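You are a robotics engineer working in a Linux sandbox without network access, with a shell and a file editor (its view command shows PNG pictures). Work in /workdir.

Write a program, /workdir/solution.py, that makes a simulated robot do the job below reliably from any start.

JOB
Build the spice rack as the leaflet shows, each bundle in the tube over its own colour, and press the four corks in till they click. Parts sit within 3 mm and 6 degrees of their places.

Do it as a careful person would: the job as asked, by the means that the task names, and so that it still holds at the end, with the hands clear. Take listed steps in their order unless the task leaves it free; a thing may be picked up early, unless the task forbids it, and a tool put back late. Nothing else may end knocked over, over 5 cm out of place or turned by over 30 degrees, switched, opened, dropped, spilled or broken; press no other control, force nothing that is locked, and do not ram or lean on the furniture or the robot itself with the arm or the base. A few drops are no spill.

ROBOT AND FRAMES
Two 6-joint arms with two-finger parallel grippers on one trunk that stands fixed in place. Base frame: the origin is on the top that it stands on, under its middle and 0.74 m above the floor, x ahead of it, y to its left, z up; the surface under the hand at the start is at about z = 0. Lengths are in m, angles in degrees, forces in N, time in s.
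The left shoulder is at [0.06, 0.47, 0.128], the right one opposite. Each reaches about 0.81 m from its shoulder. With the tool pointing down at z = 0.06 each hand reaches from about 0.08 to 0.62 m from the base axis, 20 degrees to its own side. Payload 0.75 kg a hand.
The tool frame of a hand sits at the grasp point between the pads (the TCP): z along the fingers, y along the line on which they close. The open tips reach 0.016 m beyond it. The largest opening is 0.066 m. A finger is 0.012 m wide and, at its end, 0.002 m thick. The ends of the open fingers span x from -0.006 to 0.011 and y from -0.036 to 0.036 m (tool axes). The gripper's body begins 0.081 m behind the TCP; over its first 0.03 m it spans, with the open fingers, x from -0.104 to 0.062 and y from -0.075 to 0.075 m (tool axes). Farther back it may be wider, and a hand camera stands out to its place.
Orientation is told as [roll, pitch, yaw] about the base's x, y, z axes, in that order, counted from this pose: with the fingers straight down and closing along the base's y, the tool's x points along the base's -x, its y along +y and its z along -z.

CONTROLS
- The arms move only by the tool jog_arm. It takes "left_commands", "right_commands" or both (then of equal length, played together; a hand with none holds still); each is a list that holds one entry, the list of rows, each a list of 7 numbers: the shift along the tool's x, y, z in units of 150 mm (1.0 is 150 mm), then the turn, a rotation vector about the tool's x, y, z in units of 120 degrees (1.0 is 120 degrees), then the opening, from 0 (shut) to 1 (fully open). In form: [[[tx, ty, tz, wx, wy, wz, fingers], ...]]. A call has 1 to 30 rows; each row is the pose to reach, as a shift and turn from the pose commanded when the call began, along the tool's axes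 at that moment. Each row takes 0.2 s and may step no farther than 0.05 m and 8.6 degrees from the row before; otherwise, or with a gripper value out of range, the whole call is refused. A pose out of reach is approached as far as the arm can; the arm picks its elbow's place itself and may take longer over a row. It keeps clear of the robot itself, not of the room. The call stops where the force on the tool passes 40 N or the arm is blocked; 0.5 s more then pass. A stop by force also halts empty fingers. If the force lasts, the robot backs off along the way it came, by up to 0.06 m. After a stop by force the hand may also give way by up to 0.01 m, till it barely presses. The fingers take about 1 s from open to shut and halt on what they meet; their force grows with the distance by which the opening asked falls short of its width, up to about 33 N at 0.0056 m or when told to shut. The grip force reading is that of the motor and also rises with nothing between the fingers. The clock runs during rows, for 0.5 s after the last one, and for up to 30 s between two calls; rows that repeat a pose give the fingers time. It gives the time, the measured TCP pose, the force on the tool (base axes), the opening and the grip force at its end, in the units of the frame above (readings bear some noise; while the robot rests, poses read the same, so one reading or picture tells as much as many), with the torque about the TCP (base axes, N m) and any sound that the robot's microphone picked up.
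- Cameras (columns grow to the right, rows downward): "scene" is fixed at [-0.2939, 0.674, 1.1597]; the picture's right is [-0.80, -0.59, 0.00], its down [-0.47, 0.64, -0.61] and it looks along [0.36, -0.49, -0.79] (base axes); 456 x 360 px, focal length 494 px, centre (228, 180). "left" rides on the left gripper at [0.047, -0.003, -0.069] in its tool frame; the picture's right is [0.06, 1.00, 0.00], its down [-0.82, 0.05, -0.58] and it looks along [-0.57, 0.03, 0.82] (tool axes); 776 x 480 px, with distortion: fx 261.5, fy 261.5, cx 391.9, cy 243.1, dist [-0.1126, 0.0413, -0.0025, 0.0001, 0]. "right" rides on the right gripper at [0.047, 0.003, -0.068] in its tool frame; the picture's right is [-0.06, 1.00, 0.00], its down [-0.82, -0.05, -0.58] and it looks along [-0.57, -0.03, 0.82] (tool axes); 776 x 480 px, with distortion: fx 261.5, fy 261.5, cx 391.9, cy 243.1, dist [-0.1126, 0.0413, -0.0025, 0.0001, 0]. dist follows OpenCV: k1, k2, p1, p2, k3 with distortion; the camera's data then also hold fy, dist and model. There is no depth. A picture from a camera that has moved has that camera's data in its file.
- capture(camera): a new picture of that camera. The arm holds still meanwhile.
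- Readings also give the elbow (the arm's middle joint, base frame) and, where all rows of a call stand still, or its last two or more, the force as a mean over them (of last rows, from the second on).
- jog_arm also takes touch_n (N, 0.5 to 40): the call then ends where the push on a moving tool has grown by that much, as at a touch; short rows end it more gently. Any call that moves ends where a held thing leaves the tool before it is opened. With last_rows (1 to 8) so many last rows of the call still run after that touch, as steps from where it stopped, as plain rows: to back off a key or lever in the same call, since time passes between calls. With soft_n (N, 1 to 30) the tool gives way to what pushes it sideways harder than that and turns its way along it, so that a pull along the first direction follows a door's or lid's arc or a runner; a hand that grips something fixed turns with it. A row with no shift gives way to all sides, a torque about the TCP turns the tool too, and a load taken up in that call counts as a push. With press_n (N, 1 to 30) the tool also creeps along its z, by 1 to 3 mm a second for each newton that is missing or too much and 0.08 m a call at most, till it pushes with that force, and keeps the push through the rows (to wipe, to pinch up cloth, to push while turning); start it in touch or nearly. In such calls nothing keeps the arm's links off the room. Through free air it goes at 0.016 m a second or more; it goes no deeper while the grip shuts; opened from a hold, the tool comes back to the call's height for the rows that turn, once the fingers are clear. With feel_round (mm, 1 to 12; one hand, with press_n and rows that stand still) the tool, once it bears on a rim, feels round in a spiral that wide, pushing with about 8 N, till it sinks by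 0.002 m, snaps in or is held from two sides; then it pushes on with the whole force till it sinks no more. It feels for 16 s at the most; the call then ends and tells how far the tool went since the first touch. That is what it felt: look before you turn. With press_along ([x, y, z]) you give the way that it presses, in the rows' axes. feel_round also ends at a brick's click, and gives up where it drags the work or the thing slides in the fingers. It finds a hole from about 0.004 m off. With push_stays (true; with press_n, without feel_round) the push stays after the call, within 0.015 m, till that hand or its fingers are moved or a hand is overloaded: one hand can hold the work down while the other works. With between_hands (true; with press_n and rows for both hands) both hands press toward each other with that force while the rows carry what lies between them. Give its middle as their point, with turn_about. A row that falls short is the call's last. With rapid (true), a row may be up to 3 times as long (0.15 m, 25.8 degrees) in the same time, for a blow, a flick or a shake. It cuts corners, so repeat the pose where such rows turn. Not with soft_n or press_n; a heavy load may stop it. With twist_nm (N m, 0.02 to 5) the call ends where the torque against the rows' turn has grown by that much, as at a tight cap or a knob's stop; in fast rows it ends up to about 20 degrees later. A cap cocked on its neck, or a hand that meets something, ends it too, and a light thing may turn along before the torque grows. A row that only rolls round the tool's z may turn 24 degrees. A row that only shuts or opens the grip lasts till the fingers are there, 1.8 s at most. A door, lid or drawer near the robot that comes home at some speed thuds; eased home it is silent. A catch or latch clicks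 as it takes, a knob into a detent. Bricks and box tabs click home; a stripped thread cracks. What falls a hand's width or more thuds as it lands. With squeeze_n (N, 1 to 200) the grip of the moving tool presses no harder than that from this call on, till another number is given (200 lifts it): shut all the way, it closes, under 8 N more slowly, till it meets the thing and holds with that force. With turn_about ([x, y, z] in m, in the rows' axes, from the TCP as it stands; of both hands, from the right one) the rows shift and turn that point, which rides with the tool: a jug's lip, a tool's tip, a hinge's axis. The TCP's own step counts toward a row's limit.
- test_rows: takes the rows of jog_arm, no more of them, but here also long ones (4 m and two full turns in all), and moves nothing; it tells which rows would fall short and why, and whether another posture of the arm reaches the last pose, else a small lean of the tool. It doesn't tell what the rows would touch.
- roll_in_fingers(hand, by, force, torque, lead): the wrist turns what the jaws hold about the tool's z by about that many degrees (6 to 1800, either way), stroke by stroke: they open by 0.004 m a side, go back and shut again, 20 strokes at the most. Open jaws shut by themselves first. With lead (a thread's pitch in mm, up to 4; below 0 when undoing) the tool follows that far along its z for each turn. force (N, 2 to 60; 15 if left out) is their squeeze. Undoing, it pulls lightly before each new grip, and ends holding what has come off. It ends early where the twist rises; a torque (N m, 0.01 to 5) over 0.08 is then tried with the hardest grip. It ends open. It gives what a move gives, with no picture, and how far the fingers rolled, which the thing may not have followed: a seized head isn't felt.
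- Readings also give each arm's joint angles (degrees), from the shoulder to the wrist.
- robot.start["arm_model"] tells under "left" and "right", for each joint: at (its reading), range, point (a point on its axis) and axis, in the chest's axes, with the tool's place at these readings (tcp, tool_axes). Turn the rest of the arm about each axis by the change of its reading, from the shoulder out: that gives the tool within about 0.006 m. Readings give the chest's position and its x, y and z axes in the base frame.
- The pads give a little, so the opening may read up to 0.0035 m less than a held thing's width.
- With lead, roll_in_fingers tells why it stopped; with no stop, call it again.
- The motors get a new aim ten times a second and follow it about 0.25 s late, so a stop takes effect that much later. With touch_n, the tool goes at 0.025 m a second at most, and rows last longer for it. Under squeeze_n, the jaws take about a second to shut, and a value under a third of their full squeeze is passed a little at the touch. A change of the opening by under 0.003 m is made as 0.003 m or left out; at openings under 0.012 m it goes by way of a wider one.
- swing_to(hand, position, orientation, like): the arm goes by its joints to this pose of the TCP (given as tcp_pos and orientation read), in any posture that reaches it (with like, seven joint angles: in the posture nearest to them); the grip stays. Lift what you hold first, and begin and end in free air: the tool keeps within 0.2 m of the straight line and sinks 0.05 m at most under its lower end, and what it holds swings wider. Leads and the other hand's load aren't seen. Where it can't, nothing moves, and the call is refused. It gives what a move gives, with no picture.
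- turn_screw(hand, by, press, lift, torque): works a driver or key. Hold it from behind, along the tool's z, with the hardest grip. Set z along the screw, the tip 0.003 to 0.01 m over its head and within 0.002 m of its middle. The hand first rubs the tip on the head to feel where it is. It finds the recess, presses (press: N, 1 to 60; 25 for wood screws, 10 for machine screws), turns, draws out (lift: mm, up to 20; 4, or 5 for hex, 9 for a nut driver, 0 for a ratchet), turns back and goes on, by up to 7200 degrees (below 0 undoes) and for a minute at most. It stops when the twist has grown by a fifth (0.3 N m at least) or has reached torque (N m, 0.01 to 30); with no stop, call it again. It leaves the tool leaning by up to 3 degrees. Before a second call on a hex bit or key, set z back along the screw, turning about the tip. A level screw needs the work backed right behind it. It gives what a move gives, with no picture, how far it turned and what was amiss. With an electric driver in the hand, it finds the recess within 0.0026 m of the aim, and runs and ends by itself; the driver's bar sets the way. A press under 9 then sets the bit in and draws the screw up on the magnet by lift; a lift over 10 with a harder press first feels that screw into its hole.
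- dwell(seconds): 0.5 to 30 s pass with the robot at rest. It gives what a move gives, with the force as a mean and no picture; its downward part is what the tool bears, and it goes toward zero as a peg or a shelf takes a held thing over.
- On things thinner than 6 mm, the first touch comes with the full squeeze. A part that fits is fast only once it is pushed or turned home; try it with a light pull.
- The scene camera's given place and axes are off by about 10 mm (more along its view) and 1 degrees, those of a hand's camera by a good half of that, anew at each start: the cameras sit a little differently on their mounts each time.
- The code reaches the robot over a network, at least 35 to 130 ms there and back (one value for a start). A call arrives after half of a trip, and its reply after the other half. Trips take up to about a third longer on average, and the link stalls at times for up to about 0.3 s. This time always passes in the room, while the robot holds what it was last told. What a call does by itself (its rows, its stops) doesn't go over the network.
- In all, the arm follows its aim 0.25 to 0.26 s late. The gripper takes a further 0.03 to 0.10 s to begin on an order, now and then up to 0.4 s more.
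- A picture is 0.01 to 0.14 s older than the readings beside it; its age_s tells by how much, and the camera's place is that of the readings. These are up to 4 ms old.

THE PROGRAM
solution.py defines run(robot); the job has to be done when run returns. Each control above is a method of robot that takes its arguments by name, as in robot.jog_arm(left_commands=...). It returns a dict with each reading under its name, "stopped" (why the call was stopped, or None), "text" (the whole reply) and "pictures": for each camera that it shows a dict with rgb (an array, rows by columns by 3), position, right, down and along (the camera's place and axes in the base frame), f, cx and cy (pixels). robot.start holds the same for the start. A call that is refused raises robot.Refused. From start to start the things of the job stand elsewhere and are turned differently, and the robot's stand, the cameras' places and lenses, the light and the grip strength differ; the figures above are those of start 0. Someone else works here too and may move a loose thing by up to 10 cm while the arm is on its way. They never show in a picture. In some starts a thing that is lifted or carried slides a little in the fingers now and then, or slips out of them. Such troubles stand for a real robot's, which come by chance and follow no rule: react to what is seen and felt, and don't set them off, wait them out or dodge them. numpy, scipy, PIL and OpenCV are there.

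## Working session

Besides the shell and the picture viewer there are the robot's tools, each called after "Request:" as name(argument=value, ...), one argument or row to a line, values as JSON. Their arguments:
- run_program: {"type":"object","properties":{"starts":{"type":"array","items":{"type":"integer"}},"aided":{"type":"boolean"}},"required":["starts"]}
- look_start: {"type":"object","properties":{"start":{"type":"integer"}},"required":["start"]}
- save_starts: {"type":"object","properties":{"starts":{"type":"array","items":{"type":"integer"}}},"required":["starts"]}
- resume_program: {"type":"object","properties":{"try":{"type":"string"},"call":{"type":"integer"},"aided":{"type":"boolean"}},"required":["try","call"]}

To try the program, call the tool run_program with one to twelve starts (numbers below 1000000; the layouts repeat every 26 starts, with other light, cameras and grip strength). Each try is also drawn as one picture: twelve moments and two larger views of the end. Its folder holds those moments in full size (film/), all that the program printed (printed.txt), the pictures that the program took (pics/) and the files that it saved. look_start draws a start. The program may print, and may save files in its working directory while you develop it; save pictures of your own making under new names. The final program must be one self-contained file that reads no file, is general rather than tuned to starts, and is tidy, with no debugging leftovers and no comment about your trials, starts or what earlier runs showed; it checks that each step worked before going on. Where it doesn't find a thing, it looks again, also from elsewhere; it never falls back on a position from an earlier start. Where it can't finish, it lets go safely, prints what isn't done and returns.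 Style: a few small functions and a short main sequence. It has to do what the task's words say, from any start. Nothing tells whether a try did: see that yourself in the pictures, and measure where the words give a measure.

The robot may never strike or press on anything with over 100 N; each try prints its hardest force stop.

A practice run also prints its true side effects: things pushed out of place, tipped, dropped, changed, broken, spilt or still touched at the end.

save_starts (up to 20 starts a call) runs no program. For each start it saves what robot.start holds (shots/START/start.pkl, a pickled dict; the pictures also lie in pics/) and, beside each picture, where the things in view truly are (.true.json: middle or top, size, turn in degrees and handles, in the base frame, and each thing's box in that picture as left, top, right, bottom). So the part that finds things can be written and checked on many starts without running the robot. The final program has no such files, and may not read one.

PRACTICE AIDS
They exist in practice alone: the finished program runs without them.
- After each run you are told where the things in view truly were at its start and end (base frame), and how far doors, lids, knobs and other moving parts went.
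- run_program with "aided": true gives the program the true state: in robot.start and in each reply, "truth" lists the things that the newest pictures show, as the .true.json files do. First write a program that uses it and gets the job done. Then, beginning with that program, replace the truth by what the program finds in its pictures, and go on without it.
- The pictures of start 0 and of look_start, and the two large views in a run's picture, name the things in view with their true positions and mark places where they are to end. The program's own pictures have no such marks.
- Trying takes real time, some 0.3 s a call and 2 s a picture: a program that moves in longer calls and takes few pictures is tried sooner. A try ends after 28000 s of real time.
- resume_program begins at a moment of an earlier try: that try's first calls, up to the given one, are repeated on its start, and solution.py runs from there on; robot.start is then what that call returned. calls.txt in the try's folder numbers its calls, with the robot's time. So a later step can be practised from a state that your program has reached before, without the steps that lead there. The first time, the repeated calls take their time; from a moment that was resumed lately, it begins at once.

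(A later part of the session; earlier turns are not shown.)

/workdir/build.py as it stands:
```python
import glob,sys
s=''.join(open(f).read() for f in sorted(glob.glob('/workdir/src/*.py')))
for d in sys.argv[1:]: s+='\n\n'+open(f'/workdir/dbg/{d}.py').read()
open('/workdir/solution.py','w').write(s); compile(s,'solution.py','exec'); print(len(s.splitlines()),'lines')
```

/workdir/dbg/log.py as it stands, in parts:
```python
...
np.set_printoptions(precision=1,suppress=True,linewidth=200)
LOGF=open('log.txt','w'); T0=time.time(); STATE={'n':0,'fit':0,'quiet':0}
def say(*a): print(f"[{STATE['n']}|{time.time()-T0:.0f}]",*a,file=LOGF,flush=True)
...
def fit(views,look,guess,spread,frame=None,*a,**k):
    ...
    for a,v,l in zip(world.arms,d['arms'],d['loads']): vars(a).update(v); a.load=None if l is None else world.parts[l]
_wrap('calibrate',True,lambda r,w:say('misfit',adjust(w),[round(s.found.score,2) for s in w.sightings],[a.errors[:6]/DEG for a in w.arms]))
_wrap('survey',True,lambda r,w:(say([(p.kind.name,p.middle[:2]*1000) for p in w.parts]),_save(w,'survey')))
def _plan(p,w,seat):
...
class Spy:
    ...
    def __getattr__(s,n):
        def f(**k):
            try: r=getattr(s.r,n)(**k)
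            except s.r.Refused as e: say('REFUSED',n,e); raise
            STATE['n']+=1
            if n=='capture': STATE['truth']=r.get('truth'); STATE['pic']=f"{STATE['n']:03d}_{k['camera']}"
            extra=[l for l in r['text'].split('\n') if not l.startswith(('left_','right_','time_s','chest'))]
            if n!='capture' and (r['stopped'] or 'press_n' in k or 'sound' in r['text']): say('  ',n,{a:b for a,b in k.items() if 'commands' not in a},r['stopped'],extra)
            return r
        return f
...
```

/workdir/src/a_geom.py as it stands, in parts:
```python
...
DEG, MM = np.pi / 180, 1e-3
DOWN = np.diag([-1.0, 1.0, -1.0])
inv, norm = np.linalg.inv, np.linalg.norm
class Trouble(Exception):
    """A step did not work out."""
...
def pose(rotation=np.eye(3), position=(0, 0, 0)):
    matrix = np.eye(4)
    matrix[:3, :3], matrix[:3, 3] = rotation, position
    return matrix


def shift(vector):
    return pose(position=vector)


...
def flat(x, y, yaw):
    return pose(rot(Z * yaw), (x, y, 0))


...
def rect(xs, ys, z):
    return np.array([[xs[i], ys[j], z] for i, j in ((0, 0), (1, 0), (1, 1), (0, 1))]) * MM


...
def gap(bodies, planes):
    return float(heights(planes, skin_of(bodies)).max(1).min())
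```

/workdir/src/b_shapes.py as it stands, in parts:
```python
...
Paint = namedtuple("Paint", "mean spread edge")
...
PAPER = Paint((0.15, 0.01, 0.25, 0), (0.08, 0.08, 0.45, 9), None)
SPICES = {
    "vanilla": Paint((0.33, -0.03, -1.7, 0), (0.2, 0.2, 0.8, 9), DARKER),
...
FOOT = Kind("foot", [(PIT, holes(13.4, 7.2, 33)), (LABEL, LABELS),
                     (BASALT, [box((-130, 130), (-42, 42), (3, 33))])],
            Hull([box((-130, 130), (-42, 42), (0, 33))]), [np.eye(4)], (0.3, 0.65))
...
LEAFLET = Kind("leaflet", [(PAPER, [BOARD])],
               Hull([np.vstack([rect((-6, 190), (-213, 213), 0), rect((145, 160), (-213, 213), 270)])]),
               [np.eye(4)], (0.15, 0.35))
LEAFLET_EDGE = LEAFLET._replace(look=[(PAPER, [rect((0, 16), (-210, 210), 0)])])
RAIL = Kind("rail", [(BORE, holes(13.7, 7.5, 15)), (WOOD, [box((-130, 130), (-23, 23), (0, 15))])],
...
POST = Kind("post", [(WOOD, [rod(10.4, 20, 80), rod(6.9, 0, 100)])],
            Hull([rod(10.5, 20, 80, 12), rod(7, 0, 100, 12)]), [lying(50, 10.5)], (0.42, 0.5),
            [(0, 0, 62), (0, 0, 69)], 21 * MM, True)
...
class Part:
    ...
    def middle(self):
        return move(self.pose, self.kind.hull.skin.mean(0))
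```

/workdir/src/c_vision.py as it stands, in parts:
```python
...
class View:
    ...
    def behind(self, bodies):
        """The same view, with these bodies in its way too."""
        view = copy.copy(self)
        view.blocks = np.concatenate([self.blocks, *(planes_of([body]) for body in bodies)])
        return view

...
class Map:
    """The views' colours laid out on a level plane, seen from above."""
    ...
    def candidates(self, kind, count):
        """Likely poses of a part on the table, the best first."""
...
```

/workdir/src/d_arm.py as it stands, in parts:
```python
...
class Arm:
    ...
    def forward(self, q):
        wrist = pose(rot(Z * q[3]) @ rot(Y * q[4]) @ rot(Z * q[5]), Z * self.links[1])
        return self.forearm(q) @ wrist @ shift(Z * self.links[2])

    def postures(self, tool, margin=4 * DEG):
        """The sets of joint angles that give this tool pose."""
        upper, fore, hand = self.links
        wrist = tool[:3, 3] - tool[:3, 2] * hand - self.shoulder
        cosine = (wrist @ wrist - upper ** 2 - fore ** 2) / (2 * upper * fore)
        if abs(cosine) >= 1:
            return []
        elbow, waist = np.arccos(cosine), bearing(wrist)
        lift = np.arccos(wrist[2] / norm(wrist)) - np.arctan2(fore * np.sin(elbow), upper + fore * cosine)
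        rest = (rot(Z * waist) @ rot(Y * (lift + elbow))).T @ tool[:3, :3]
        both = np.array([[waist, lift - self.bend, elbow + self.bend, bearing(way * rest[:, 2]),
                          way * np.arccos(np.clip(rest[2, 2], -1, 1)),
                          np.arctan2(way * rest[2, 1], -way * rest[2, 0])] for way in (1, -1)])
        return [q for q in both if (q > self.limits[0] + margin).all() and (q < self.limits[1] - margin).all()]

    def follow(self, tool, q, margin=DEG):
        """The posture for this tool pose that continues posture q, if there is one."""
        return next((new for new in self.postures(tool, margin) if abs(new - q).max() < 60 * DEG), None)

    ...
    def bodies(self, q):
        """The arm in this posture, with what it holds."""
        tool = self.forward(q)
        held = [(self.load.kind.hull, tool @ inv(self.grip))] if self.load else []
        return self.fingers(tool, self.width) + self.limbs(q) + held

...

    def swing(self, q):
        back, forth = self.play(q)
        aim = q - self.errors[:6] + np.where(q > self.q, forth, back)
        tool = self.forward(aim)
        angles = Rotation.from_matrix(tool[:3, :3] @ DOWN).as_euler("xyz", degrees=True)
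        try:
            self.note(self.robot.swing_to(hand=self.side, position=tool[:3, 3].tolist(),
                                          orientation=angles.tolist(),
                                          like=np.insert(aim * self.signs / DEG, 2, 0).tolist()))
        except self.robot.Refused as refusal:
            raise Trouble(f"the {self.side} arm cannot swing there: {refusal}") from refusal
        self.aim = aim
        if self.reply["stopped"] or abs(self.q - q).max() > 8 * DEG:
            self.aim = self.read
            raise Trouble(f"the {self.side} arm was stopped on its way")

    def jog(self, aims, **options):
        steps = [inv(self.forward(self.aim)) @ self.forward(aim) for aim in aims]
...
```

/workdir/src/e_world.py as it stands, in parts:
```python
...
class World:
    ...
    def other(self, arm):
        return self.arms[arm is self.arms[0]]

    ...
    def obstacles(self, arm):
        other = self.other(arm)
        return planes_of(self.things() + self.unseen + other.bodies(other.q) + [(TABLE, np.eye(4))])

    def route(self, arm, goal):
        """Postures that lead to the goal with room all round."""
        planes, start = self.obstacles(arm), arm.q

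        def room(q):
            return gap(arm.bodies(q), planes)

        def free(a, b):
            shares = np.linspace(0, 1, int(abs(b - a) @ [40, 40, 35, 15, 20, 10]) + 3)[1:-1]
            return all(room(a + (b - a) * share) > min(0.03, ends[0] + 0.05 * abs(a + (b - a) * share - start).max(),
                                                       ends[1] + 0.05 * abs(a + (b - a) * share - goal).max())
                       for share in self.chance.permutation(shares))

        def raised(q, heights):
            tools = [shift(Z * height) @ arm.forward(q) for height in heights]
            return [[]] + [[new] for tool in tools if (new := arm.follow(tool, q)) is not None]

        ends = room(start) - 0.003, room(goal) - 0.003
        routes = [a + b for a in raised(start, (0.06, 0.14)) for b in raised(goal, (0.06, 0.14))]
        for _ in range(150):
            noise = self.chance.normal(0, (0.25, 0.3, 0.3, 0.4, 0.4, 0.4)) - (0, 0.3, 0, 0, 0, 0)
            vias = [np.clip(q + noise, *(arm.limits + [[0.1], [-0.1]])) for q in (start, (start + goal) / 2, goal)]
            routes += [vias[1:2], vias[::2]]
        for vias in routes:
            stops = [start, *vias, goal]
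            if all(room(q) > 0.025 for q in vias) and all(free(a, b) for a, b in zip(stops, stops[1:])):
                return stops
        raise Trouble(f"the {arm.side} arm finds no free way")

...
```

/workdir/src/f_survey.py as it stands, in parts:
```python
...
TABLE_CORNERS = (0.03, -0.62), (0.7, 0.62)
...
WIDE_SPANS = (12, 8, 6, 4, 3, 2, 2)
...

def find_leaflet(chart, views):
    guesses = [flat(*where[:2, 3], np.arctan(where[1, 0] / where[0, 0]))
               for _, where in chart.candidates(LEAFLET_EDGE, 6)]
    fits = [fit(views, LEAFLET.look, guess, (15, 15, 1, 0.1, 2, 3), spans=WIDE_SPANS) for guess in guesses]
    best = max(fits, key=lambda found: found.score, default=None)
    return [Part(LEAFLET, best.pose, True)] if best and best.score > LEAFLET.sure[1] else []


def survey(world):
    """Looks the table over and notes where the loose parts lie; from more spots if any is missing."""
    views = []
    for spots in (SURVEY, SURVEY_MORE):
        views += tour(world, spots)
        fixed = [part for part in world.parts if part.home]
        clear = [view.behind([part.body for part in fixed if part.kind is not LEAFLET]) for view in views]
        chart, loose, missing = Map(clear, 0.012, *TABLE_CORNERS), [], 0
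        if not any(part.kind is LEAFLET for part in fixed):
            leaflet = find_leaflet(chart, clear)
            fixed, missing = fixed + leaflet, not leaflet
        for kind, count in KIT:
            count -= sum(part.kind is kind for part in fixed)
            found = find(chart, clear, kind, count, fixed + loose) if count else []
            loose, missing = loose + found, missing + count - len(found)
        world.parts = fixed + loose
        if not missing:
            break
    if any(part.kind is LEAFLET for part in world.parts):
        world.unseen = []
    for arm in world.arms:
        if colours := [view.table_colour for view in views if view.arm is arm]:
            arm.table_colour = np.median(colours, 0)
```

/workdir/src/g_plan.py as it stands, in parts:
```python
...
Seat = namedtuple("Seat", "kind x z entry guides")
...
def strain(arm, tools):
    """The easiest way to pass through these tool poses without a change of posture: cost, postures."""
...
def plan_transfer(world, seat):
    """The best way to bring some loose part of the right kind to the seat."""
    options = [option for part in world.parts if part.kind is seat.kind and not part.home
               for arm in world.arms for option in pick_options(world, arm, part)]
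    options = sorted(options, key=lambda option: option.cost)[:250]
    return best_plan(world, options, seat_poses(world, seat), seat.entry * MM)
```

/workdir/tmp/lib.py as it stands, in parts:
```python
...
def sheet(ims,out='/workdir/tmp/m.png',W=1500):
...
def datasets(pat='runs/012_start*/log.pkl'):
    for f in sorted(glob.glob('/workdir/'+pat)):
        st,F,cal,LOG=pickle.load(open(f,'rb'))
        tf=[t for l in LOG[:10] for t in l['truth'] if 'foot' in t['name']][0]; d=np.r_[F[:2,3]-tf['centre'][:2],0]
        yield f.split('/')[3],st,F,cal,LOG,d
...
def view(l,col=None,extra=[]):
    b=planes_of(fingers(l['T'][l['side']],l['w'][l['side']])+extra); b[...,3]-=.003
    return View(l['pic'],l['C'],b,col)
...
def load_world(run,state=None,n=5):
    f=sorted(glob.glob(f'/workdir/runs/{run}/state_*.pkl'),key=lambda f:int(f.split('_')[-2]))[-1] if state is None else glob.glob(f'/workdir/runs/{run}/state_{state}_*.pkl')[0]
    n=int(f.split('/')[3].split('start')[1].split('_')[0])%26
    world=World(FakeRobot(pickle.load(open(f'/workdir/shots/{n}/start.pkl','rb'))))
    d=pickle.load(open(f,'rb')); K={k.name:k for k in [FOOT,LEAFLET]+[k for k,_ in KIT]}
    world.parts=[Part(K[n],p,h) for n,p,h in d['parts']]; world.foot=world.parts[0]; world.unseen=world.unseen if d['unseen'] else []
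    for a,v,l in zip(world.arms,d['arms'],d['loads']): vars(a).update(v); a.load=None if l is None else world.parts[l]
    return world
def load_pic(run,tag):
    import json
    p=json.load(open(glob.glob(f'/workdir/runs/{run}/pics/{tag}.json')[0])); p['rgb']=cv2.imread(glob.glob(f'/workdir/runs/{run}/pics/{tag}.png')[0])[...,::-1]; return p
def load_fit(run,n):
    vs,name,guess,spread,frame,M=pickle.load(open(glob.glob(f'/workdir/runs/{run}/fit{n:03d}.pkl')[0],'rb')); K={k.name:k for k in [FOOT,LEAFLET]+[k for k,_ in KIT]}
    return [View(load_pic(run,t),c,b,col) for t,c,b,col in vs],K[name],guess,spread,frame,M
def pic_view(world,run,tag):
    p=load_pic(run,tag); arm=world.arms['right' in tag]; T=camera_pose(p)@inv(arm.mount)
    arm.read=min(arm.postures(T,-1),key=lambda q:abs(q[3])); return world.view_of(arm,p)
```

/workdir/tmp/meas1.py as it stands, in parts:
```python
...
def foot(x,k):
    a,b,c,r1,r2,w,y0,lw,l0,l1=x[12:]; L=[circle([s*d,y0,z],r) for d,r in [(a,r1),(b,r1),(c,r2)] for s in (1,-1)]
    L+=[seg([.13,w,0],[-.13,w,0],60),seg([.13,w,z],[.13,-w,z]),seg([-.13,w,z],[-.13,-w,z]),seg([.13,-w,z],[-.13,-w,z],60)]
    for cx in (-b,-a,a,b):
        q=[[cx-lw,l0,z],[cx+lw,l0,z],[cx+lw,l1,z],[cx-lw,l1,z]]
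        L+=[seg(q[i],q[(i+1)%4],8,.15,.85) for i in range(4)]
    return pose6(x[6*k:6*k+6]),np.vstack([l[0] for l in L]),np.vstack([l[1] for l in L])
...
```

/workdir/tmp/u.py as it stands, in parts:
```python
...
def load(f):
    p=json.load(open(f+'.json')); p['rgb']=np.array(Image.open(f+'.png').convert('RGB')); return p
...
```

```bash
cd /workdir && python - <<'E'
s=open('dbg/log.py').read()
s=s.replace('''STATE['pic']=f"{STATE['n']:03d}_{k['camera']}"''','''STATE['pic']=f"{STATE['n']+STATE['caps']:03d}_{k['camera']}"; STATE['caps']+=1''').replace("'quiet':0}","'quiet':0,'caps':0}")
s=s.replace("[round(s.found.score,2) for s in w.sightings]","np.array([s.found.score*100 for s in w.sightings]).round().astype(int)")
s=s.replace("say([(p.kind.name,p.middle[:2]*1000) for p in w.parts])","say(' '.join(p.kind.name[:4]+'%.0f,%.0f'%tuple(p.middle[:2]*1000) for p in w.parts))")
open('dbg/log.py','w').write(s)
E
cat > tmp/b.py <<'E'
from lib import *
w=load_world('017_start5'); seat=Seat(POST,-110,13,20,[]); p=plan_transfer(w,seat); a=p.arm; w.other(a).read=w.other(a).postures(pose(DOWN,(.25,-.4,.25)))[0]
a.read=p.above-a.errors[:6]; a.load=p.part; a.grip=p.grip; a.width=.02
t=p.goal@p.grip; q=strain(a,[shift(Z*.055)@t,t])[1][0]; pl=w.obstacles(a)
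for h in (.06,.14):
  q0=a.follow(shift(Z*h)@a.tool,a.q); q1=a.follow(shift(Z*h)@a.forward(q),q); print(q0,q1)
  for s in np.linspace(0,1,6): qq=q0+(q1-q0)*s; print(a.forward(qq)[:3,3]*1000,np.array([gap([b],pl) for b in a.bodies(qq)])*1000)
  for s in np.linspace(0,1,6): qq=q1+(q-q1)*s; print(a.forward(qq)[:3,3]*1000,np.array([gap([b],pl) for b in a.bodies(qq)])*1000)
import os; tags=sorted(f[:-4] for f in os.listdir('/workdir/runs/017_start5/pics') if f.endswith('png') and 93<int(f[:3])<=117); print(tags)
w.unseen=[1]; a.load=None; a.width=.066
V=[pic_view(w,'017_start5',t).behind([w.foot.body]) for t in tags]; chart=Map(V,.012,*TABLE_CORNERS)
for m,g in chart.candidates(LEAFLET_EDGE,6):
    g=flat(*g[:2,3],np.arctan(g[1,0]/g[0,0])); f=fit(V,LEAFLET.look,g,(15,15,1,.1,2,3),spans=WIDE_SPANS); print(round(m,2),g[:2,3],f.pose[:2,3],round(f.score,2))
E
cd tmp; python b.py
```

```text
[-0.98 -0.03  1.93  0.07  1.49  0.25] [-1.   -0.15  2.38  0.09 -0.39 -0.07]
[229.68 241.25 138.51] [106.6  106.62 152.56 119.13 104.87]
[254.94 200.76 115.62] [ 85.3   78.82 140.9  112.99  64.89]
[276.86 160.89 112.3 ] [ 63.43  60.99 116.79 107.05  43.98]
[292.37 126.68 127.32] [ 79.24  76.94 100.4   94.95  42.26]
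[299.11 102.8  157.74] [111.66 110.28 103.62  79.75  52.54]
[295.71  93.11 199.14] [142.37 142.37 120.37  70.32  95.  ]
[295.71  93.11 199.14] [142.37 142.37 120.37  70.32  95.  ]
[296.11  91.99 186.84] [130.06 130.08 108.06  67.68  82.7 ]
[296.31  91.44 174.66] [117.87 117.91  95.88  71.02  70.52]
[296.31  91.46 162.63] [105.84 105.88  83.85  74.08  58.49]
[296.1   92.02 150.78] [94.   94.03 72.   71.43 46.64]
[295.71  93.11 139.14] [82.37 82.37 60.37 66.51 35.  ]
[-0.98 -0.08  1.72  0.07  1.76  0.27] [-1.   -0.3   2.21  0.4  -0.09 -0.39]
[229.68 241.25 218.51] [168.5  164.61 175.26 152.41 141.79]
[266.01 208.21 198.51] [150.82 147.76 191.56 144.48 135.85]
[296.57 173.59 197.8 ] [150.02 145.69 186.64 136.17 113.22]
[314.49 140.25 214.05] [166.98 163.08 171.48 122.92 114.96]
[314.87 111.94 242.96] [197.51 195.29 156.67 108.98 137.77]
[295.71  93.11 279.14] [222.37 202.37 144.63  97.93 175.  ]
[295.71  93.11 279.14] [222.37 202.37 144.63  97.93 175.  ]
[293.89  85.01 248.76] [191.87 192.36 149.93  92.82 144.51]
[292.93  81.07 219.56] [162.43 163.27 140.84  80.53 115.27]
[292.96  81.17 191.54] [134.23 135.17 112.65  74.31  87.25]
[293.93  85.21 164.71] [107.47 108.17  85.76  76.87  60.47]
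[295.71  93.11 139.14] [82.37 82.37 60.37 66.51 35.  ]
['096_left', '098_left', '101_left', '103_left', '105_left', '107_right', '109_right', '112_right', '114_right', '116_right']
0.48 [ 0.68 -0.04] [ 0.68 -0.03] 0.29
0.48 [ 0.7  -0.04] [ 0.71 -0.04] 0.29
0.46 [ 0.68 -0.01] [0.69 0.  ] 0.33
0.46 [ 0.7  -0.01] [ 0.7 -0. ] 0.17
0.46 [0.68 0.02] [0.7  0.02] 0.33
0.46 [0.7  0.02] [0.71 0.02] 0.34
```

```bash
cd /workdir && python - <<'E'
s=open('src/e_world.py').read()
a=s.index('    def route('); b=s.index('    def postures(')
s=s[:a]+'''    def detours(self, arm, goal):
        """Lists of postures to go by: none, then over either end, then ever more at random."""
        def over(q):
            return [arm.follow(shift(Z * height) @ arm.forward(q), q) if height else q for height in (0, 0.05, 0.1, 0.16)]

        for a, b in sorted(itertools.product(range(4), repeat=2), key=sum):
            yield [over(arm.q)[a]] * (a > 0) + [over(goal)[b]] * (b > 0)
        for spread in np.linspace(0.5, 2, 200):
            noise = self.chance.normal((0, -0.2, -0.1, 0, 0, 0), (0.2, 0.2, 0.2, 0.3, 0.4, 0.4), (3, 6)) * spread
            vias = np.clip(np.linspace(arm.q, goal, 3) + noise, *(arm.limits + [[0.1], [-0.1]]))
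            yield from ([vias[1]], [vias[0], vias[2]])

    def routes(self, arm, goal):
        """Ways to the goal with room all round; near its ends, with as much room as there."""
        def room(q):
            return gap(arm.bodies(q), planes)

        def free(a, b):
            count = int(abs(b - a) @ [40, 40, 35, 15, 20, 10]) + 3
            return all(room(q) > min(0.03, *(there + 0.05 * abs(q - end).max() for end, there in ends))
                       for q in self.chance.permutation(np.linspace(a, b, count)[1:]))

        planes, start = self.obstacles(arm), arm.q
        ends = [(q, room(q) - 0.003) for q in (start, goal)]
        for vias in self.detours(arm, goal):
            legs = list(zip([start, *vias], [*vias, goal]))
            if all(q is not None and abs(q[4]) > 14 * DEG for q in vias) and all(free(*leg) for leg in legs):
                yield [q for leg in legs for q in arm.stages(*leg)]

    def travel(self, arm, goal):
        for attempt in range(5):
            stops = next(itertools.islice(self.routes(arm, goal), attempt, None), None)
            if stops is None:
                break
            if all(arm.swing(q) for q in stops):
                return
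        raise Trouble(f"the {arm.side} arm finds no free way")

'''+s[b:]
open('src/e_world.py','w').write(s)
s=open('src/d_arm.py').read()
s=s.replace('''    def swing(self, q):
''','''    def stages(self, start, end):
        """Cuts a move of the joints into swings in which the tool goes fairly straight."""
        tips = np.array([self.forward(q)[:3, 3] for q in np.linspace(start, end, 7)])
        straight = norm(tips - np.linspace(tips[0], tips[-1], 7), axis=1).max() < 0.12
        if straight and tips[:, 2].min() > min(tips[[0, -1], 2]) - 0.03 and abs(end - start).max() < 150 * DEG:
            return [end]
        cuts = [start + (end - start) * share for share in (0.5, 0.35, 0.65)]
        cut = max(cuts, key=lambda q: min(abs(q[4]), 15 * DEG))
        return self.stages(start, cut) + self.stages(cut, end)

    def swing(self, q):
        """Goes by the joints to this posture. Tells whether the robot took the order."""
''')
s=s.replace('''        except self.robot.Refused as refusal:
            raise Trouble(f"the {self.side} arm cannot swing there: {refusal}") from refusal
''','''        except self.robot.Refused:
            return False
''')
s=s.replace('''was stopped on its way")
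''','''was stopped on its way")
        return True
''')
open('src/d_arm.py','w').write(s)
s=open('src/b_shapes.py').read()
s=s.replace("LEAFLET_EDGE = LEAFLET._replace(look=[(PAPER, [rect((0, 16), (-210, 210), 0)])])","""LEAFLET_EDGE = LEAFLET._replace(look=[(PAPER, [rect((0, 16), (-210, 210), 0)]),
                                      (BARE, [rect((-20, -2), (-210, 210), 0)])])""")
s=s.replace("SPICES = {","BARE = Paint((0, 0, -0.1, 0), (0.06, 0.07, 0.7, 9), None)\nSPICES = {")
open('src/b_shapes.py','w').write(s)
s=open('src/f_survey.py').read()
a=s.index('def find_leaflet'); b=s.index('def survey')
s=s[:a]+'''def find_leaflet(chart, views):
    fits = [fit(views, LEAFLET.look, guess, (15, 15, 1, 0.1, 2, 3), spans=WIDE_SPANS)
            for _, guess in chart.candidates(LEAFLET_EDGE, 3) if guess[0, 0] > 0.7]
    best = max(fits, key=lambda found: found.score, default=None)
    return [Part(LEAFLET, best.pose, True)] if best and best.score > LEAFLET.sure[1] else []


'''+s[b:]
open('src/f_survey.py','w').write(s)
E
cat > tmp/b.py <<'E'
from lib import *
def go(V):
    chart=Map(V,.012,*TABLE_CORNERS)
    for m,g in chart.candidates(LEAFLET_EDGE,4):
        f=fit(V,LEAFLET.look,g,(15,15,1,.1,2,3),spans=WIDE_SPANS); print('  ',round(m,2),g[:2,3],round(g[0,0],2),f.pose[:2,3],round(f.score,2),end=';')
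    print()
w=load_world('017_start5')
import os; tags=sorted(f[:-4] for f in os.listdir('/workdir/runs/017_start5/pics') if f.endswith('png') and 93<int(f[:3])<=117)
w.unseen=[1]
go([pic_view(w,'017_start5',t).behind([w.foot.body]) for t in tags])
for name,st,F,cal,LOG,d in datasets(): go([view(l).behind([(FOOT.hull,F)]) for l in LOG if l['tag']=='survey'])
E
cd tmp; python b.py; cd ..; python build.py log
```

```text
   0.41 [ 0.47 -0.03] 1.0 [ 0.47 -0.03] 0.83;   0.23 [0.49 0.19] 0.21 [0.49 0.18] 0.3;   0.19 [ 0.68 -0.24] 1.0 [ 0.7  -0.22] 0.21;   0.18 [ 0.68 -0.3 ] 1.0 [ 0.69 -0.29] 0.37;
   0.29 [0.52 0.08] 1.0 [0.52 0.08] 0.81;   0.28 [0.52 0.17] 1.0 [0.52 0.18] 0.51;   0.28 [0.52 0.19] 1.0 [0.52 0.19] 0.54;   0.28 [0.52 0.14] 1.0 [0.52 0.13] 0.44;
   0.31 [0.52 0.01] 1.0 [0.52 0.01] 0.9;   0.31 [ 0.52 -0.01] 1.0 [0.52 0.01] 0.9;   0.28 [ 0.52 -0.07] 1.0 [ 0.52 -0.07] 0.45;   0.26 [0.34 0.6 ] -0.0 [0.34 0.61] 0.87;
   0.37 [0.52 0.07] 1.0 [0.53 0.07] 0.59;   0.21 [ 0.54 -0.14] 0.05 [ 0.54 -0.14] 0.33;   0.2 [ 0.59 -0.14] 0.05 [ 0.6  -0.14] 0.34;   0.2 [ 0.51 -0.14] 0.05 [ 0.51 -0.14] 0.4;
   0.37 [ 0.52 -0.02] 1.0 [ 0.52 -0.02] 0.95;
   0.41 [ 0.47 -0.03] 1.0 [ 0.47 -0.03] 0.87;   0.19 [0.5  0.19] 0.21 [0.5  0.18] 0.24;   0.17 [ 0.68 -0.25] 1.0 [ 0.69 -0.25] 0.23;   0.17 [0.65 0.22] 0.21 [0.64 0.22] 0.3;
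   0.38 [ 0.52 -0.03] 1.0 [ 0.52 -0.03] 0.86;   0.38 [ 0.52 -0.07] 1.0 [ 0.52 -0.07] 0.39;   0.29 [ 0.52 -0.17] 1.0 [ 0.52 -0.17] 0.34;   0.16 [0.47 0.56] -0.0 [0.47 0.57] 0.48;
1204 lines
```

```bash
cd /workdir && sed -i 's/chart.candidates(LEAFLET_EDGE, 3)/chart.candidates(LEAFLET_EDGE, 6)/' src/f_survey.py && sed -i 's/\[np.eye(4)\], (0.15, 0.35))/[np.eye(4)], (0.15, 0.5))/' src/b_shapes.py && python build.py log
```

```text
1204 lines
```

Request:
run_program(
  starts=[5],
  aided=true,
)

```text
start 5: the program ran to its end; ended at 350 s after 194 calls; force stops 0; side effects: rack rail is still touched; picture: runs/018_start5/film.png
truly, at the start (base frame, m): basalt foot middle [0.298, -0.024, 0.017], turned -90.0 degrees; rack post middle [0.222, 0.263, 0.011], turned 19.0 degrees; rack post middle [0.231, -0.408, 0.011], turned -127.0 degrees; rack rail middle [0.328, 0.302, 0.008], turned 78.0 degrees; spice tube middle [0.215, -0.28, 0.013], turned 90.0 degrees; spice tube middle [0.215, -0.24, 0.013], turned 90.0 degrees; spice tube middle [0.2, -0.191, 0.013], turned 92.0 degrees; spice tube middle [0.395, -0.28, 0.013], turned 90.0 degrees; vanilla bundle middle [0.194, -0.326, 0.008], turned 82.0 degrees; cinnamon bundle middle [0.378, -0.2, 0.008], turned 91.0 degrees; lemongrass bundle middle [0.385, -0.236, 0.008], turned 88.0 degrees; vetiver bundle middle [0.384, -0.334, 0.008], turned 85.0 degrees; tube cork middle [0.32, -0.427, 0.013], turned 164.0 degrees; tube cork middle [0.49, -0.339, 0.013], turned 28.0 degrees; tube cork middle [0.404, 0.051, 0.013], turned 105.0 degrees; tube cork middle [0.213, 0.012, 0.013], turned -54.0 degrees
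truly, at the end (base frame, m): basalt foot middle [0.298, -0.024, 0.017], turned -90.0 degrees; rack post middle [0.298, 0.151, 0.011], turned -136.0 degrees; rack post middle [0.299, -0.134, 0.063], turned 2.0 degrees; rack rail middle [0.297, -0.023, 0.136], turned -90.0 degrees; spice tube middle [0.215, -0.28, 0.013], turned 90.0 degrees; spice tube middle [0.2, -0.191, 0.013], turned 92.0 degrees; spice tube middle [0.395, -0.28, 0.013], turned 90.0 degrees; vanilla bundle middle [0.194, -0.326, 0.008], turned 82.0 degrees; cinnamon bundle middle [0.378, -0.2, 0.008], turned 91.0 degrees; lemongrass bundle middle [0.385, -0.236, 0.008], turned 88.0 degrees; vetiver bundle middle [0.384, -0.334, 0.008], turned 85.0 degrees; tube cork middle [0.49, -0.339, 0.013], turned 28.0 degrees; tube cork middle [0.404, 0.051, 0.013], turned 105.0 degrees; tube cork middle [0.213, 0.012, 0.013], turned -54.0 degrees; spice rack leaflet middle [0.568, -0.03, 0.133], turned -90.0 degrees
  return place(world, plan, seat)
  File "solution.py", line 1159, in w
    try: r=fn(*a,**k)
           ~~^^^^^^^^
  File "solution.py", line 1078, in place
    goal = gauge(world, arm, watch(world, watcher, posts), seat, goal)
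  File "solution.py", line 1057, in gauge
    raise Trouble(f"the {guide.kind.name} is no longer where it stood")
<run_path>.Trouble: the post is no longer where it stood
```

```bash
cd /workdir && cut -c1-330 runs/018_start5/log.txt | head -85
```

```text
[0|0] calibrate
[72|153] misfit [1.1 0.8 1.1 1.5 2.6 1.1 1.9 0.8 0.9 1.5 2.  1.5 0.9 1.  0.7 3.3 1.  1.  1.2] [88 95 98 87 98 90 87 89 90 94 90 89 88 88 93 95 84 91 88] [array([ 1. , -0.3,  0.1, -2.1,  0. ,  0.7]), array([ 0.5, -0. ,  0.2, -1. , -1.6,  3.9])]
[72|153] survey
[92|193] foot301,-24 leaf595,-29 rail329,302 post223,261 post236,-408 cork324,-427 cork494,-338 cork407,51 cork216,11 vani199,-326 cinn382,-200 lemo390,-236 veti389,-334 tube217,-242 tube399,-279 tube219,-281 tube205,-194
[92|193] plan_transfer
[92|194] plan post -110 left cost 1.1 open 37 from [223.5 260.9  10.1] above [-56.   3. 117.   4.  74.  13.] toolz [ 4.9 -8.3 -2.6] toolx [-1.3  2.2 -9.7] grip [-8.   0.  71.1]
[92|194] pick
[95|206]   view 125_left
[95|206]   fit#1 post 0.90 d [ 0.3  1.  -0. ] [-0.  -0.   0.1] sd [0.1 0.2 0.3 0.1 0.1 0.1]
[97|208]   glide l z48.5 err [ 0.4 -0.5  0.6] [-0.3 -0.3 -0.1]  lead [ 0.1  0.1 -0.1  0.1 -0.  -0.1] w36.9 
[98|209]   glide l z18.5 err [ 0.2 -0.2 -0.8] [-0.1 -0.   0.1]  lead [ 0.1 -0.  -0.   0.2 -0.  -0. ] w36.9 
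[100|213]   glide l z78.5 err [ 0.7 -2.2  0. ] [-0.3  0.1 -0. ] tip [ 0.8 -2.2 -0.3] z 72.0 lead [-0.1 -2.  -0.5  0.   0.3 -0. ] w19.5 
[100|213] place
[105|221]   glide l z118.1 err [ 0.4 -0.2 -0.7] [0.3 0.2 0.2] tip [ 0.1  0.1 -0.7] z 46.3 lead [ 0.   0.1  0.2  0.1 -1.2 -0. ] w19.5 
[105|221] stations
[105|222] eyes [array([  27.9, -141.1,   69. ]), array([-117.7, -103.1,   40.7])]
[107|226]   view 138_right
[111|234]   view 143_right
[111|234]   fit#2 post 0.50 d [-0.3  2.3 -0.7] [-0.3 -0.4  0.7] sd [0.3 0.3 0.2 0.4 0.2 2.8]
[111|234]   fit#3 foot 0.75 d [0.5 0.1 0.4] [-0.1  0.1 -0.1] sd [0.1 0.1 0.1 0.  0.1 0.1]
[112|236]   glide l z115.2 err [-0.4 -1.1  2.2] [-0.5 -0.1  0. ] tip [-0.3 -1.8  2.2] z 45.6 lead [ 0.3  0.2 -0.7  0.4 -0.8 -0.1] w19.5 
[113|237]   glide l z112.2 err [ 0.3 -0.1  1.7] [-0.2 -0.5 -0.1] tip [ 0.9 -0.3  1.7] z 42.1 lead [ 0.2  0.2 -0.   0.3 -0.4 -0.2] w19.5 
[114|238]   glide l z110.2 err [-0.2 -0.2 -1.3] [-0.   0.3 -0.2] tip [-0.6 -0.2 -1.3] z 37.1 lead [-0.2  0.   0.  -0.7 -0.4  0.4] w19.5 
[115|239]   glide l z108.2 err [ 1.1  0.8 -0.8] [0.1 0.3 0.3] tip [ 0.6  1.  -0.8] z 35.6 lead [-0.3  0.1  0.1 -0.4 -0.7  0.5] w19.5 
[116|240]   glide l z104.2 err [-0.7 -0.8  0.1] [ 0.1 -0.5 -0.2] tip [-0.1 -0.6  0.1] z 32.5 lead [-0.1 -0.   0.1  0.3 -0.5 -0.1] w19.5 
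[117|242]   glide l z100.2 err [-0.4 -1.7  3.9] [-0.7 -0.8 -0.4] tip [ 0.6 -2.6  4. ] z 32.4 lead [ 0.2  0.   0.2  0.1  0.4 -0.3] w19.5 
[118|244]   glide l z93.2 err [ 0.6 -1.7 10.7] [-1.8 -0.7  0.1] tip [ 1.4 -4.  10.8] z 32.2 lead [ 0.2  0.9  0.2 -0.1  0.7  0. ] w19.5 
[119|267]    jog_arm {'press_n': 8, 'feel_round': 4, 'press_along': [0.9628760202000934, 0.006730538363843237, 0.26986009259792765]} None ["left joints allow a turn about the tool's z of: [170.0, -170.0]", 'the left tool went since the first touch: [-0.0002, -0.0009, -0.0041]']
[120|270]   glide l z82.2 err [-1.2 -1.7 17.4] [-2.5 -1.6  0.4] tip [ 0.8 -4.8 17.7] z 28.1 lead [ 0.8  1.8 -0.3  1.6  1.3 -0.8] w19.2 
[121|291]    jog_arm {'press_n': 8, 'feel_round': 4, 'press_along': [0.9637733708537494, 0.0015138481024901717, 0.26671819941114644]} None ["left joints allow a turn about the tool's z of: [180.0, -170.0]", 'the left tool went since the first touch: [-0.0011, 0.0047, -0.0055]']
[123|294]   glide l z89.7 err [ -2.    5.6 -17.6] [ 3.   1.3 -0.1]  lead [-0.3 -3.1 -0.6 -0.3 -1.5 -0.5] w29.5 
[124|295]   glide l z102.2 err [-2.9  4.  -6.1] [ 1.3  1.  -0.2]  lead [-0.4 -2.9 -1.4 -0.5 -1.   0.1] w29.5 
[125|296]   view 158_right
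[129|301]   view 163_right
[129|301] plan_transfer
[129|301] plan post 110 right cost 1.7 open 37 from [ 236.3 -408.4   10. ] above [  4. -14. 137.  10.  69.  36.] toolz [ 9.7  0.1 -2.6] toolx [-2.6 -0.  -9.7] grip [-8.1 -0.  71.2]
[129|301] pick
[135|310]   view 170_right
[135|310]   fit#4 post 0.92 d [-0.6  0.8 -0.1] [-0.  -0.  -0.1] sd [0.1 0.1 0.3 0.1 0.1 0.1]
[137|312]   glide r z48.4 err [-0.   0.1  0.1] [ 0.3 -0.3  0. ]  lead [ 0.3  0.2 -0.2 -0.1 -0.   0.3] w36.9 
[138|314]   glide r z18.4 err [-0.2  0.8  0.2] [ 0.1 -0.2  0.4]  lead [ 0.1  0.4 -0.1  0.1 -0.1  0.2] w36.9 
[140|317]   glide r z78.4 err [ 1.6 -0.2 -0.3] [-0.  -0.2 -0.1] tip [ 1.7 -0.1 -0.6] z 70.1 lead [-0.  -1.5 -0.7 -0.1  0.5  0.2] w19.5 
[140|317] place
[143|323]   glide r z118.2 err [-0.7  0.7 -2.2] [-0.3  0.2 -0.2] tip [-1.   0.3 -2.2] z 44.8 lead [ 0.  -0.4  0.4 -0.9 -0.3  0.4] w19.5 
[144|324]   glide r z118.2 err [-0.6  0.2 -2.6] [-0.4 -0.1  0.4] tip [-0.5 -0.2 -2.6] z 44.4 lead [-0.2 -2.1  0.1 -0.5 -0.1  0.1] w19.5 
[145|325]   glide r z118.2 err [-0.6 -0.1 -0.3] [ 0.2  0.3 -0.3] tip [-0.9  0.  -0.3] z 46.7 lead [-0.3 -2.1 -0.6 -0.3  0.2 -0.1] w19.5 
[145|325] stations
[145|326] eyes [array([ 72.2, 123.4,  85.8]), array([-114.8,  207.7,   76.2])]
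[148|331]   view 184_left
[152|337]   view 189_left
[152|337]   fit#5 post 0.54 d [ 0.5 -0.1  4. ] [-0.   0.3 -0. ] sd [0.5 0.9 0.2 0.9 0.5 2.9]
[152|337]   fit#6 foot 0.97 d [ 0.6 -0.3 -0.3] [0.1 0.1 0.1] sd [0.1 0.1 0.1 0.  0.1 0.1]
[153|339]   glide r z109.8 err [ 0.7  0.7 -0.5] [ 0.1  0.3 -0.5] tip [ 0.4  0.8 -0.6] z 42.1 lead [-0.2 -0.4  0.5 -0.9  0.2  0.3] w19.5 
[154|340]   glide r z106.8 err [-0.1 -0.7 -1.8] [-0.2 -0.2  0.1] tip [ 0.1 -0.9 -1.7] z 37.9 lead [ 0.1 -0.4  0.3 -0.6 -0.3 -0. ] w19.5 
[155|341]   glide r z104.8 err [-0.   1.1 -1.6] [ 0.2  0.4 -0. ] tip [-0.5  1.3 -1.7] z 36.0 lead [-0.1 -0.3 -0.6 -0.   0.1 -0.1] w19.5 
[156|342]   glide r z102.8 err [0.2 0.8 0.2] [ 0.1  0.4 -0.1] tip [-0.3  0.9  0.1] z 35.8 lead [ 0.2 -0.   0.3 -0.5  0.5  0.5] w19.5 
[157|343]   glide r z98.8 err [0.2 0.6 3.9] [ 0.2 -0.7  0.3] tip [0.9 0.9 4. ] z 35.6 lead [0.1 0.3 0.1 0.1 0.2 0.4] w19.5 
[158|345]   glide r z94.8 err [3.  2.  7.8] [ 0.2 -0.9 -0.2] tip [4.1 2.2 7.9] z 35.6 lead [ 0.2  0.8 -0.1  0.6 -0.8  1.2] w19.5 
[159|349]    jog_arm {'press_n': 8, 'feel_round': 4, 'press_along': [0.9677645339248656, 0.05171699259989836, 0.24648967433466437]} stopped in row 3 (right hand): it sank and bears again, or is held from two sides; the commanded pose is now the measured one ["right joints allow a turn about the tool's z of: [30.0, -310.0]", 'the
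[160|350]   glide r z87.8 err [ 1.   0.6 -4.2] [-0.3 -0.5 -0.2] tip [ 1.6  0.3 -4.1] z 16.5 lead [ 0.1 -3.   0.4  0.5 -0.8 -0.8] w19.5 
[161|351]   glide r z76.8 err [0.3 1.  6.4] [-0.7 -1.2  0.2] tip [1.7 0.2 6.6] z 16.3 lead [ 0.   0.2  0.5  0.3 -1.8  1.2] w19.5 
[163|354]   glide r z78.3 err [ 1.4 -1.3 -6.6] [-1.1 -0.2 -0. ]  lead [ 0.3 -3.  -0.   0.5  0.2 -0.3] w29.5 
[164|355]   glide r z101.7 err [-2.1 -0.1  0.2] [ 0.4  0.2 -0. ]  lead [ 0.  -2.8 -0.9  0.2  0.3 -0.6] w29.5 
[165|355]   view 203_left
[169|360]   view 208_left
[169|360] plan_transfer
[169|361] plan rail 0 left cost 1.3 open 62 from [329.5 302.3   7.8] above [ -41.    4.  116.   14.   68. -125.] toolz [ 0.  -2.6 -9.7] toolx [-0.1  9.7 -2.6] grip [-2.9 -0.  18.3]
[169|361] pick
[178|370]   view 218_left
[178|370]   fit#7 rail 0.97 d [-0.3 -0.   0.5] [ 0.1 -0.   0. ] sd [0.1 0.1 0.2 0.1 0.1 0.1]
[180|371]   glide l z49.0 err [-0.1 -1.   1.1] [-0.3 -0.1  0.1]  lead [-0.1  0.   0.1  0.4 -0.2 -0.1] w62.0 
[181|373]   glide l z19.0 err [ 1.9  1.2 -0.4] [ 0.2 -0.3 -0.1]  lead [-0.1 -0.1  0.1 -0.1 -0.   0. ] w61.7 
[182|373]   glide l z19.0 err [-0.3 -0.1 -0.4] [-0.1 -0.1  0.1]  lead [-0.1 -1.8  0.  -0.2  0.4  0.3] w62.0 
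[184|377]   glide l z79.0 err [-1.2 -0.1 -0.2] [-0.1  0.2 -0.6] tip [-1.3 -0.1 -0.3] z 60.3 lead [ 0.1 -1.7 -1.   0.   0.5 -0.1] w45.0 
[184|377] place
[188|384]   glide l z145.4 err [-1.   0.7 -0. ] [-0.1  0.1 -0.1] tip [-1.   0.7 -0. ] z 127.0 lead [-0.1 -2.7 -0.1 -0.1 -0.6  0.3] w45.0 
[188|384] stations
[188|384] eyes [array([ 141.1, -152.4,   51.5]), array([-185.1,  -97.4,   55.7])]
[190|388]   view 231_right
[194|400]   view 236_right
[194|400]   fit#8 rail 0.58 d [ 7.7 -0.3  1.7] [-0.6 -2.   0.1] sd [0.4 0.1 0.1 0.  0.3 0.2]
[194|400]   fit#9 post 0.00 d [ 0.3 -0.2  0. ] [-0. -0.  0.] sd [1.6 1.7 1.5 0.4 0.4 0.5]
[194|400] place TROUBLE the post is no longer where it stood
[194|400] Traceback (most recent call last):
  File "solution.py", line 1203, in run
```

```bash
cd /workdir && cat > tmp/fits.py <<'E'
import sys,cv2,glob
from lib import sheet
run=sys.argv[1]; ims=[]
for a in sys.argv[2:]:
    if a[0]=='W': continue
    if '_' in a: im=cv2.imread(glob.glob(f'/workdir/runs/{run}*/pics/{a}.png')[0])[::-1,::-1,::-1].copy()
    else: im=cv2.imread(glob.glob(f'/workdir/runs/{run}*/fit{int(a):03d}.jpg')[0])[...,::-1].copy()
    if im.shape[1]>1500: im=cv2.resize(im,None,fx=1500/im.shape[1],fy=1500/im.shape[1],interpolation=cv2.INTER_AREA)
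    cv2.putText(im,a,(3,14),0,.5,(255,255,0)); ims.append(im)
sheet(ims,W=1560)
E
cd tmp; python fits.py 018 2 5 138_right 143_right 184_left 189_left
```

```text
Traceback (most recent call last):
  File "/workdir/tmp/fits.py", line 6, in <module>
    if '_' in a: im=cv2.imread(glob.glob(f'/workdir/runs/{run}*/pics/{a}.png')[0])[::-1,::-1,::-1].copy()
                               ~~~~~~~~~~~~~~~~~~~~~~~~~~~~~~~~~~~~~~~~~~~~~~~^^^
IndexError: list index out of range
```

View /workdir/tmp/m.png

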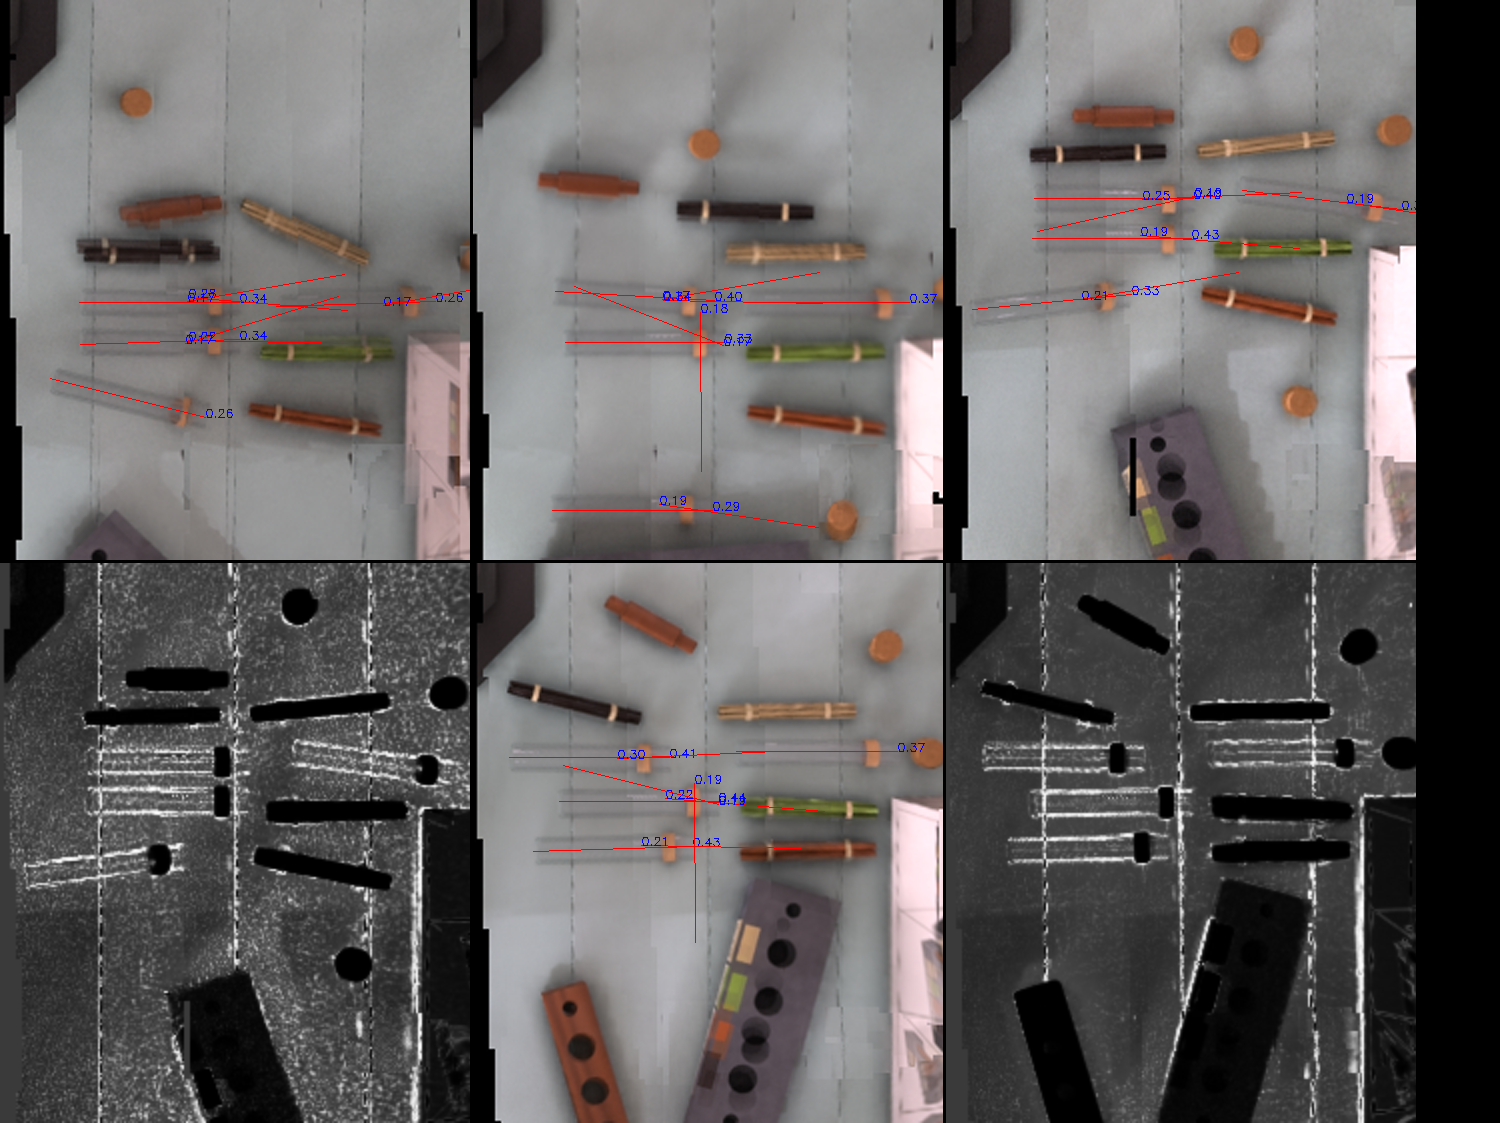

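```bash
cd /workdir && ls runs/018_start5/pics/*.png | xargs -n1 basename | tr '\n' ' '
```

```text
000_left.png 000_right.png 000_scene.png 003_left.png 006_left.png 012_left.png 017_left.png 021_left.png 029_left.png 034_left.png 038_left.png 044_left.png 049_left.png 054_right.png 058_right.png 065_right.png 069_right.png 073_right.png 076_right.png 080_right.png 084_right.png 088_right.png 091_left.png 094_left.png 096_left.png 098_left.png 100_left.png 102_left.png 105_right.png 107_right.png 109_right.png 111_right.png 113_right.png 117_left.png 131_right.png 135_right.png 152_right.png 156_right.png 163_right.png 177_left.png 182_left.png 196_left.png 200_left.png 210_left.png 223_right.png 227_right.png 
```

```bash
cd /workdir && python - <<'E'
s=open('dbg/log.py').read()
a=s.index("            if n=='capture': STATE['truth']"); b=s.index("            extra=")
s=s[:a]+'''            if n=='capture':
                STATE['truth']=r.get('truth'); STATE['pic']=f"{STATE['n']:03d}_{k['camera']}"; p=r['pictures'][k['camera']]
                pickle.dump({**{a:b for a,b in p.items() if a!='rgb'},'sig':p['rgb'][::40,::40].copy()},open('p'+STATE['pic']+'.pkl','wb'))
'''+s[b:]
open('dbg/log.py','w').write(s)
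s=open('tmp/lib.py').read()
a=s.index('def load_pic'); b=s.index('def load_fit')
s=s[:a]+'''def pic_path(run,tag):
    d=glob.glob(f'/workdir/runs/{run}*')[0]
    caps=[int(l.split()[0]) for l in open(d+'/calls.txt') if 'capture' in l]
    mine=sorted(glob.glob(d+'/p*_*.pkl'),key=lambda f:int(f.split('/p')[-1].split('_')[0])); pngs=sorted([f for f in glob.glob(d+'/pics/*.png') if '/000_' not in f],key=lambda f:int(f.split('/')[-1].split('_')[0]))
    return pngs[len(pngs)-len(mine)+mine.index(f'{d}/p{tag}.pkl')] if mine else f'{d}/pics/{tag}.png'
def load_pic(run,tag):
    import json
    f=pic_path(run,tag); p=json.load(open(f[:-3]+'json')); p['rgb']=cv2.imread(f)[...,::-1]; return p
'''+s[b:]
s=s.replace("runs/{run}/fit","runs/{run}*/fit").replace("runs/{run}/state","runs/{run}*/state")
open('tmp/lib.py','w').write(s)
s=open('tmp/fits.py').read()
s=s.replace("import sheet","import sheet,pic_path").replace("glob.glob(f'/workdir/runs/{run}*/pics/{a}.png')[0]","pic_path(run,a)")
open('tmp/fits.py','w').write(s)
E
cd tmp; python fits.py 018 2 5 131_right 135_right 177_left 182_left
```

```text
(no output)
```

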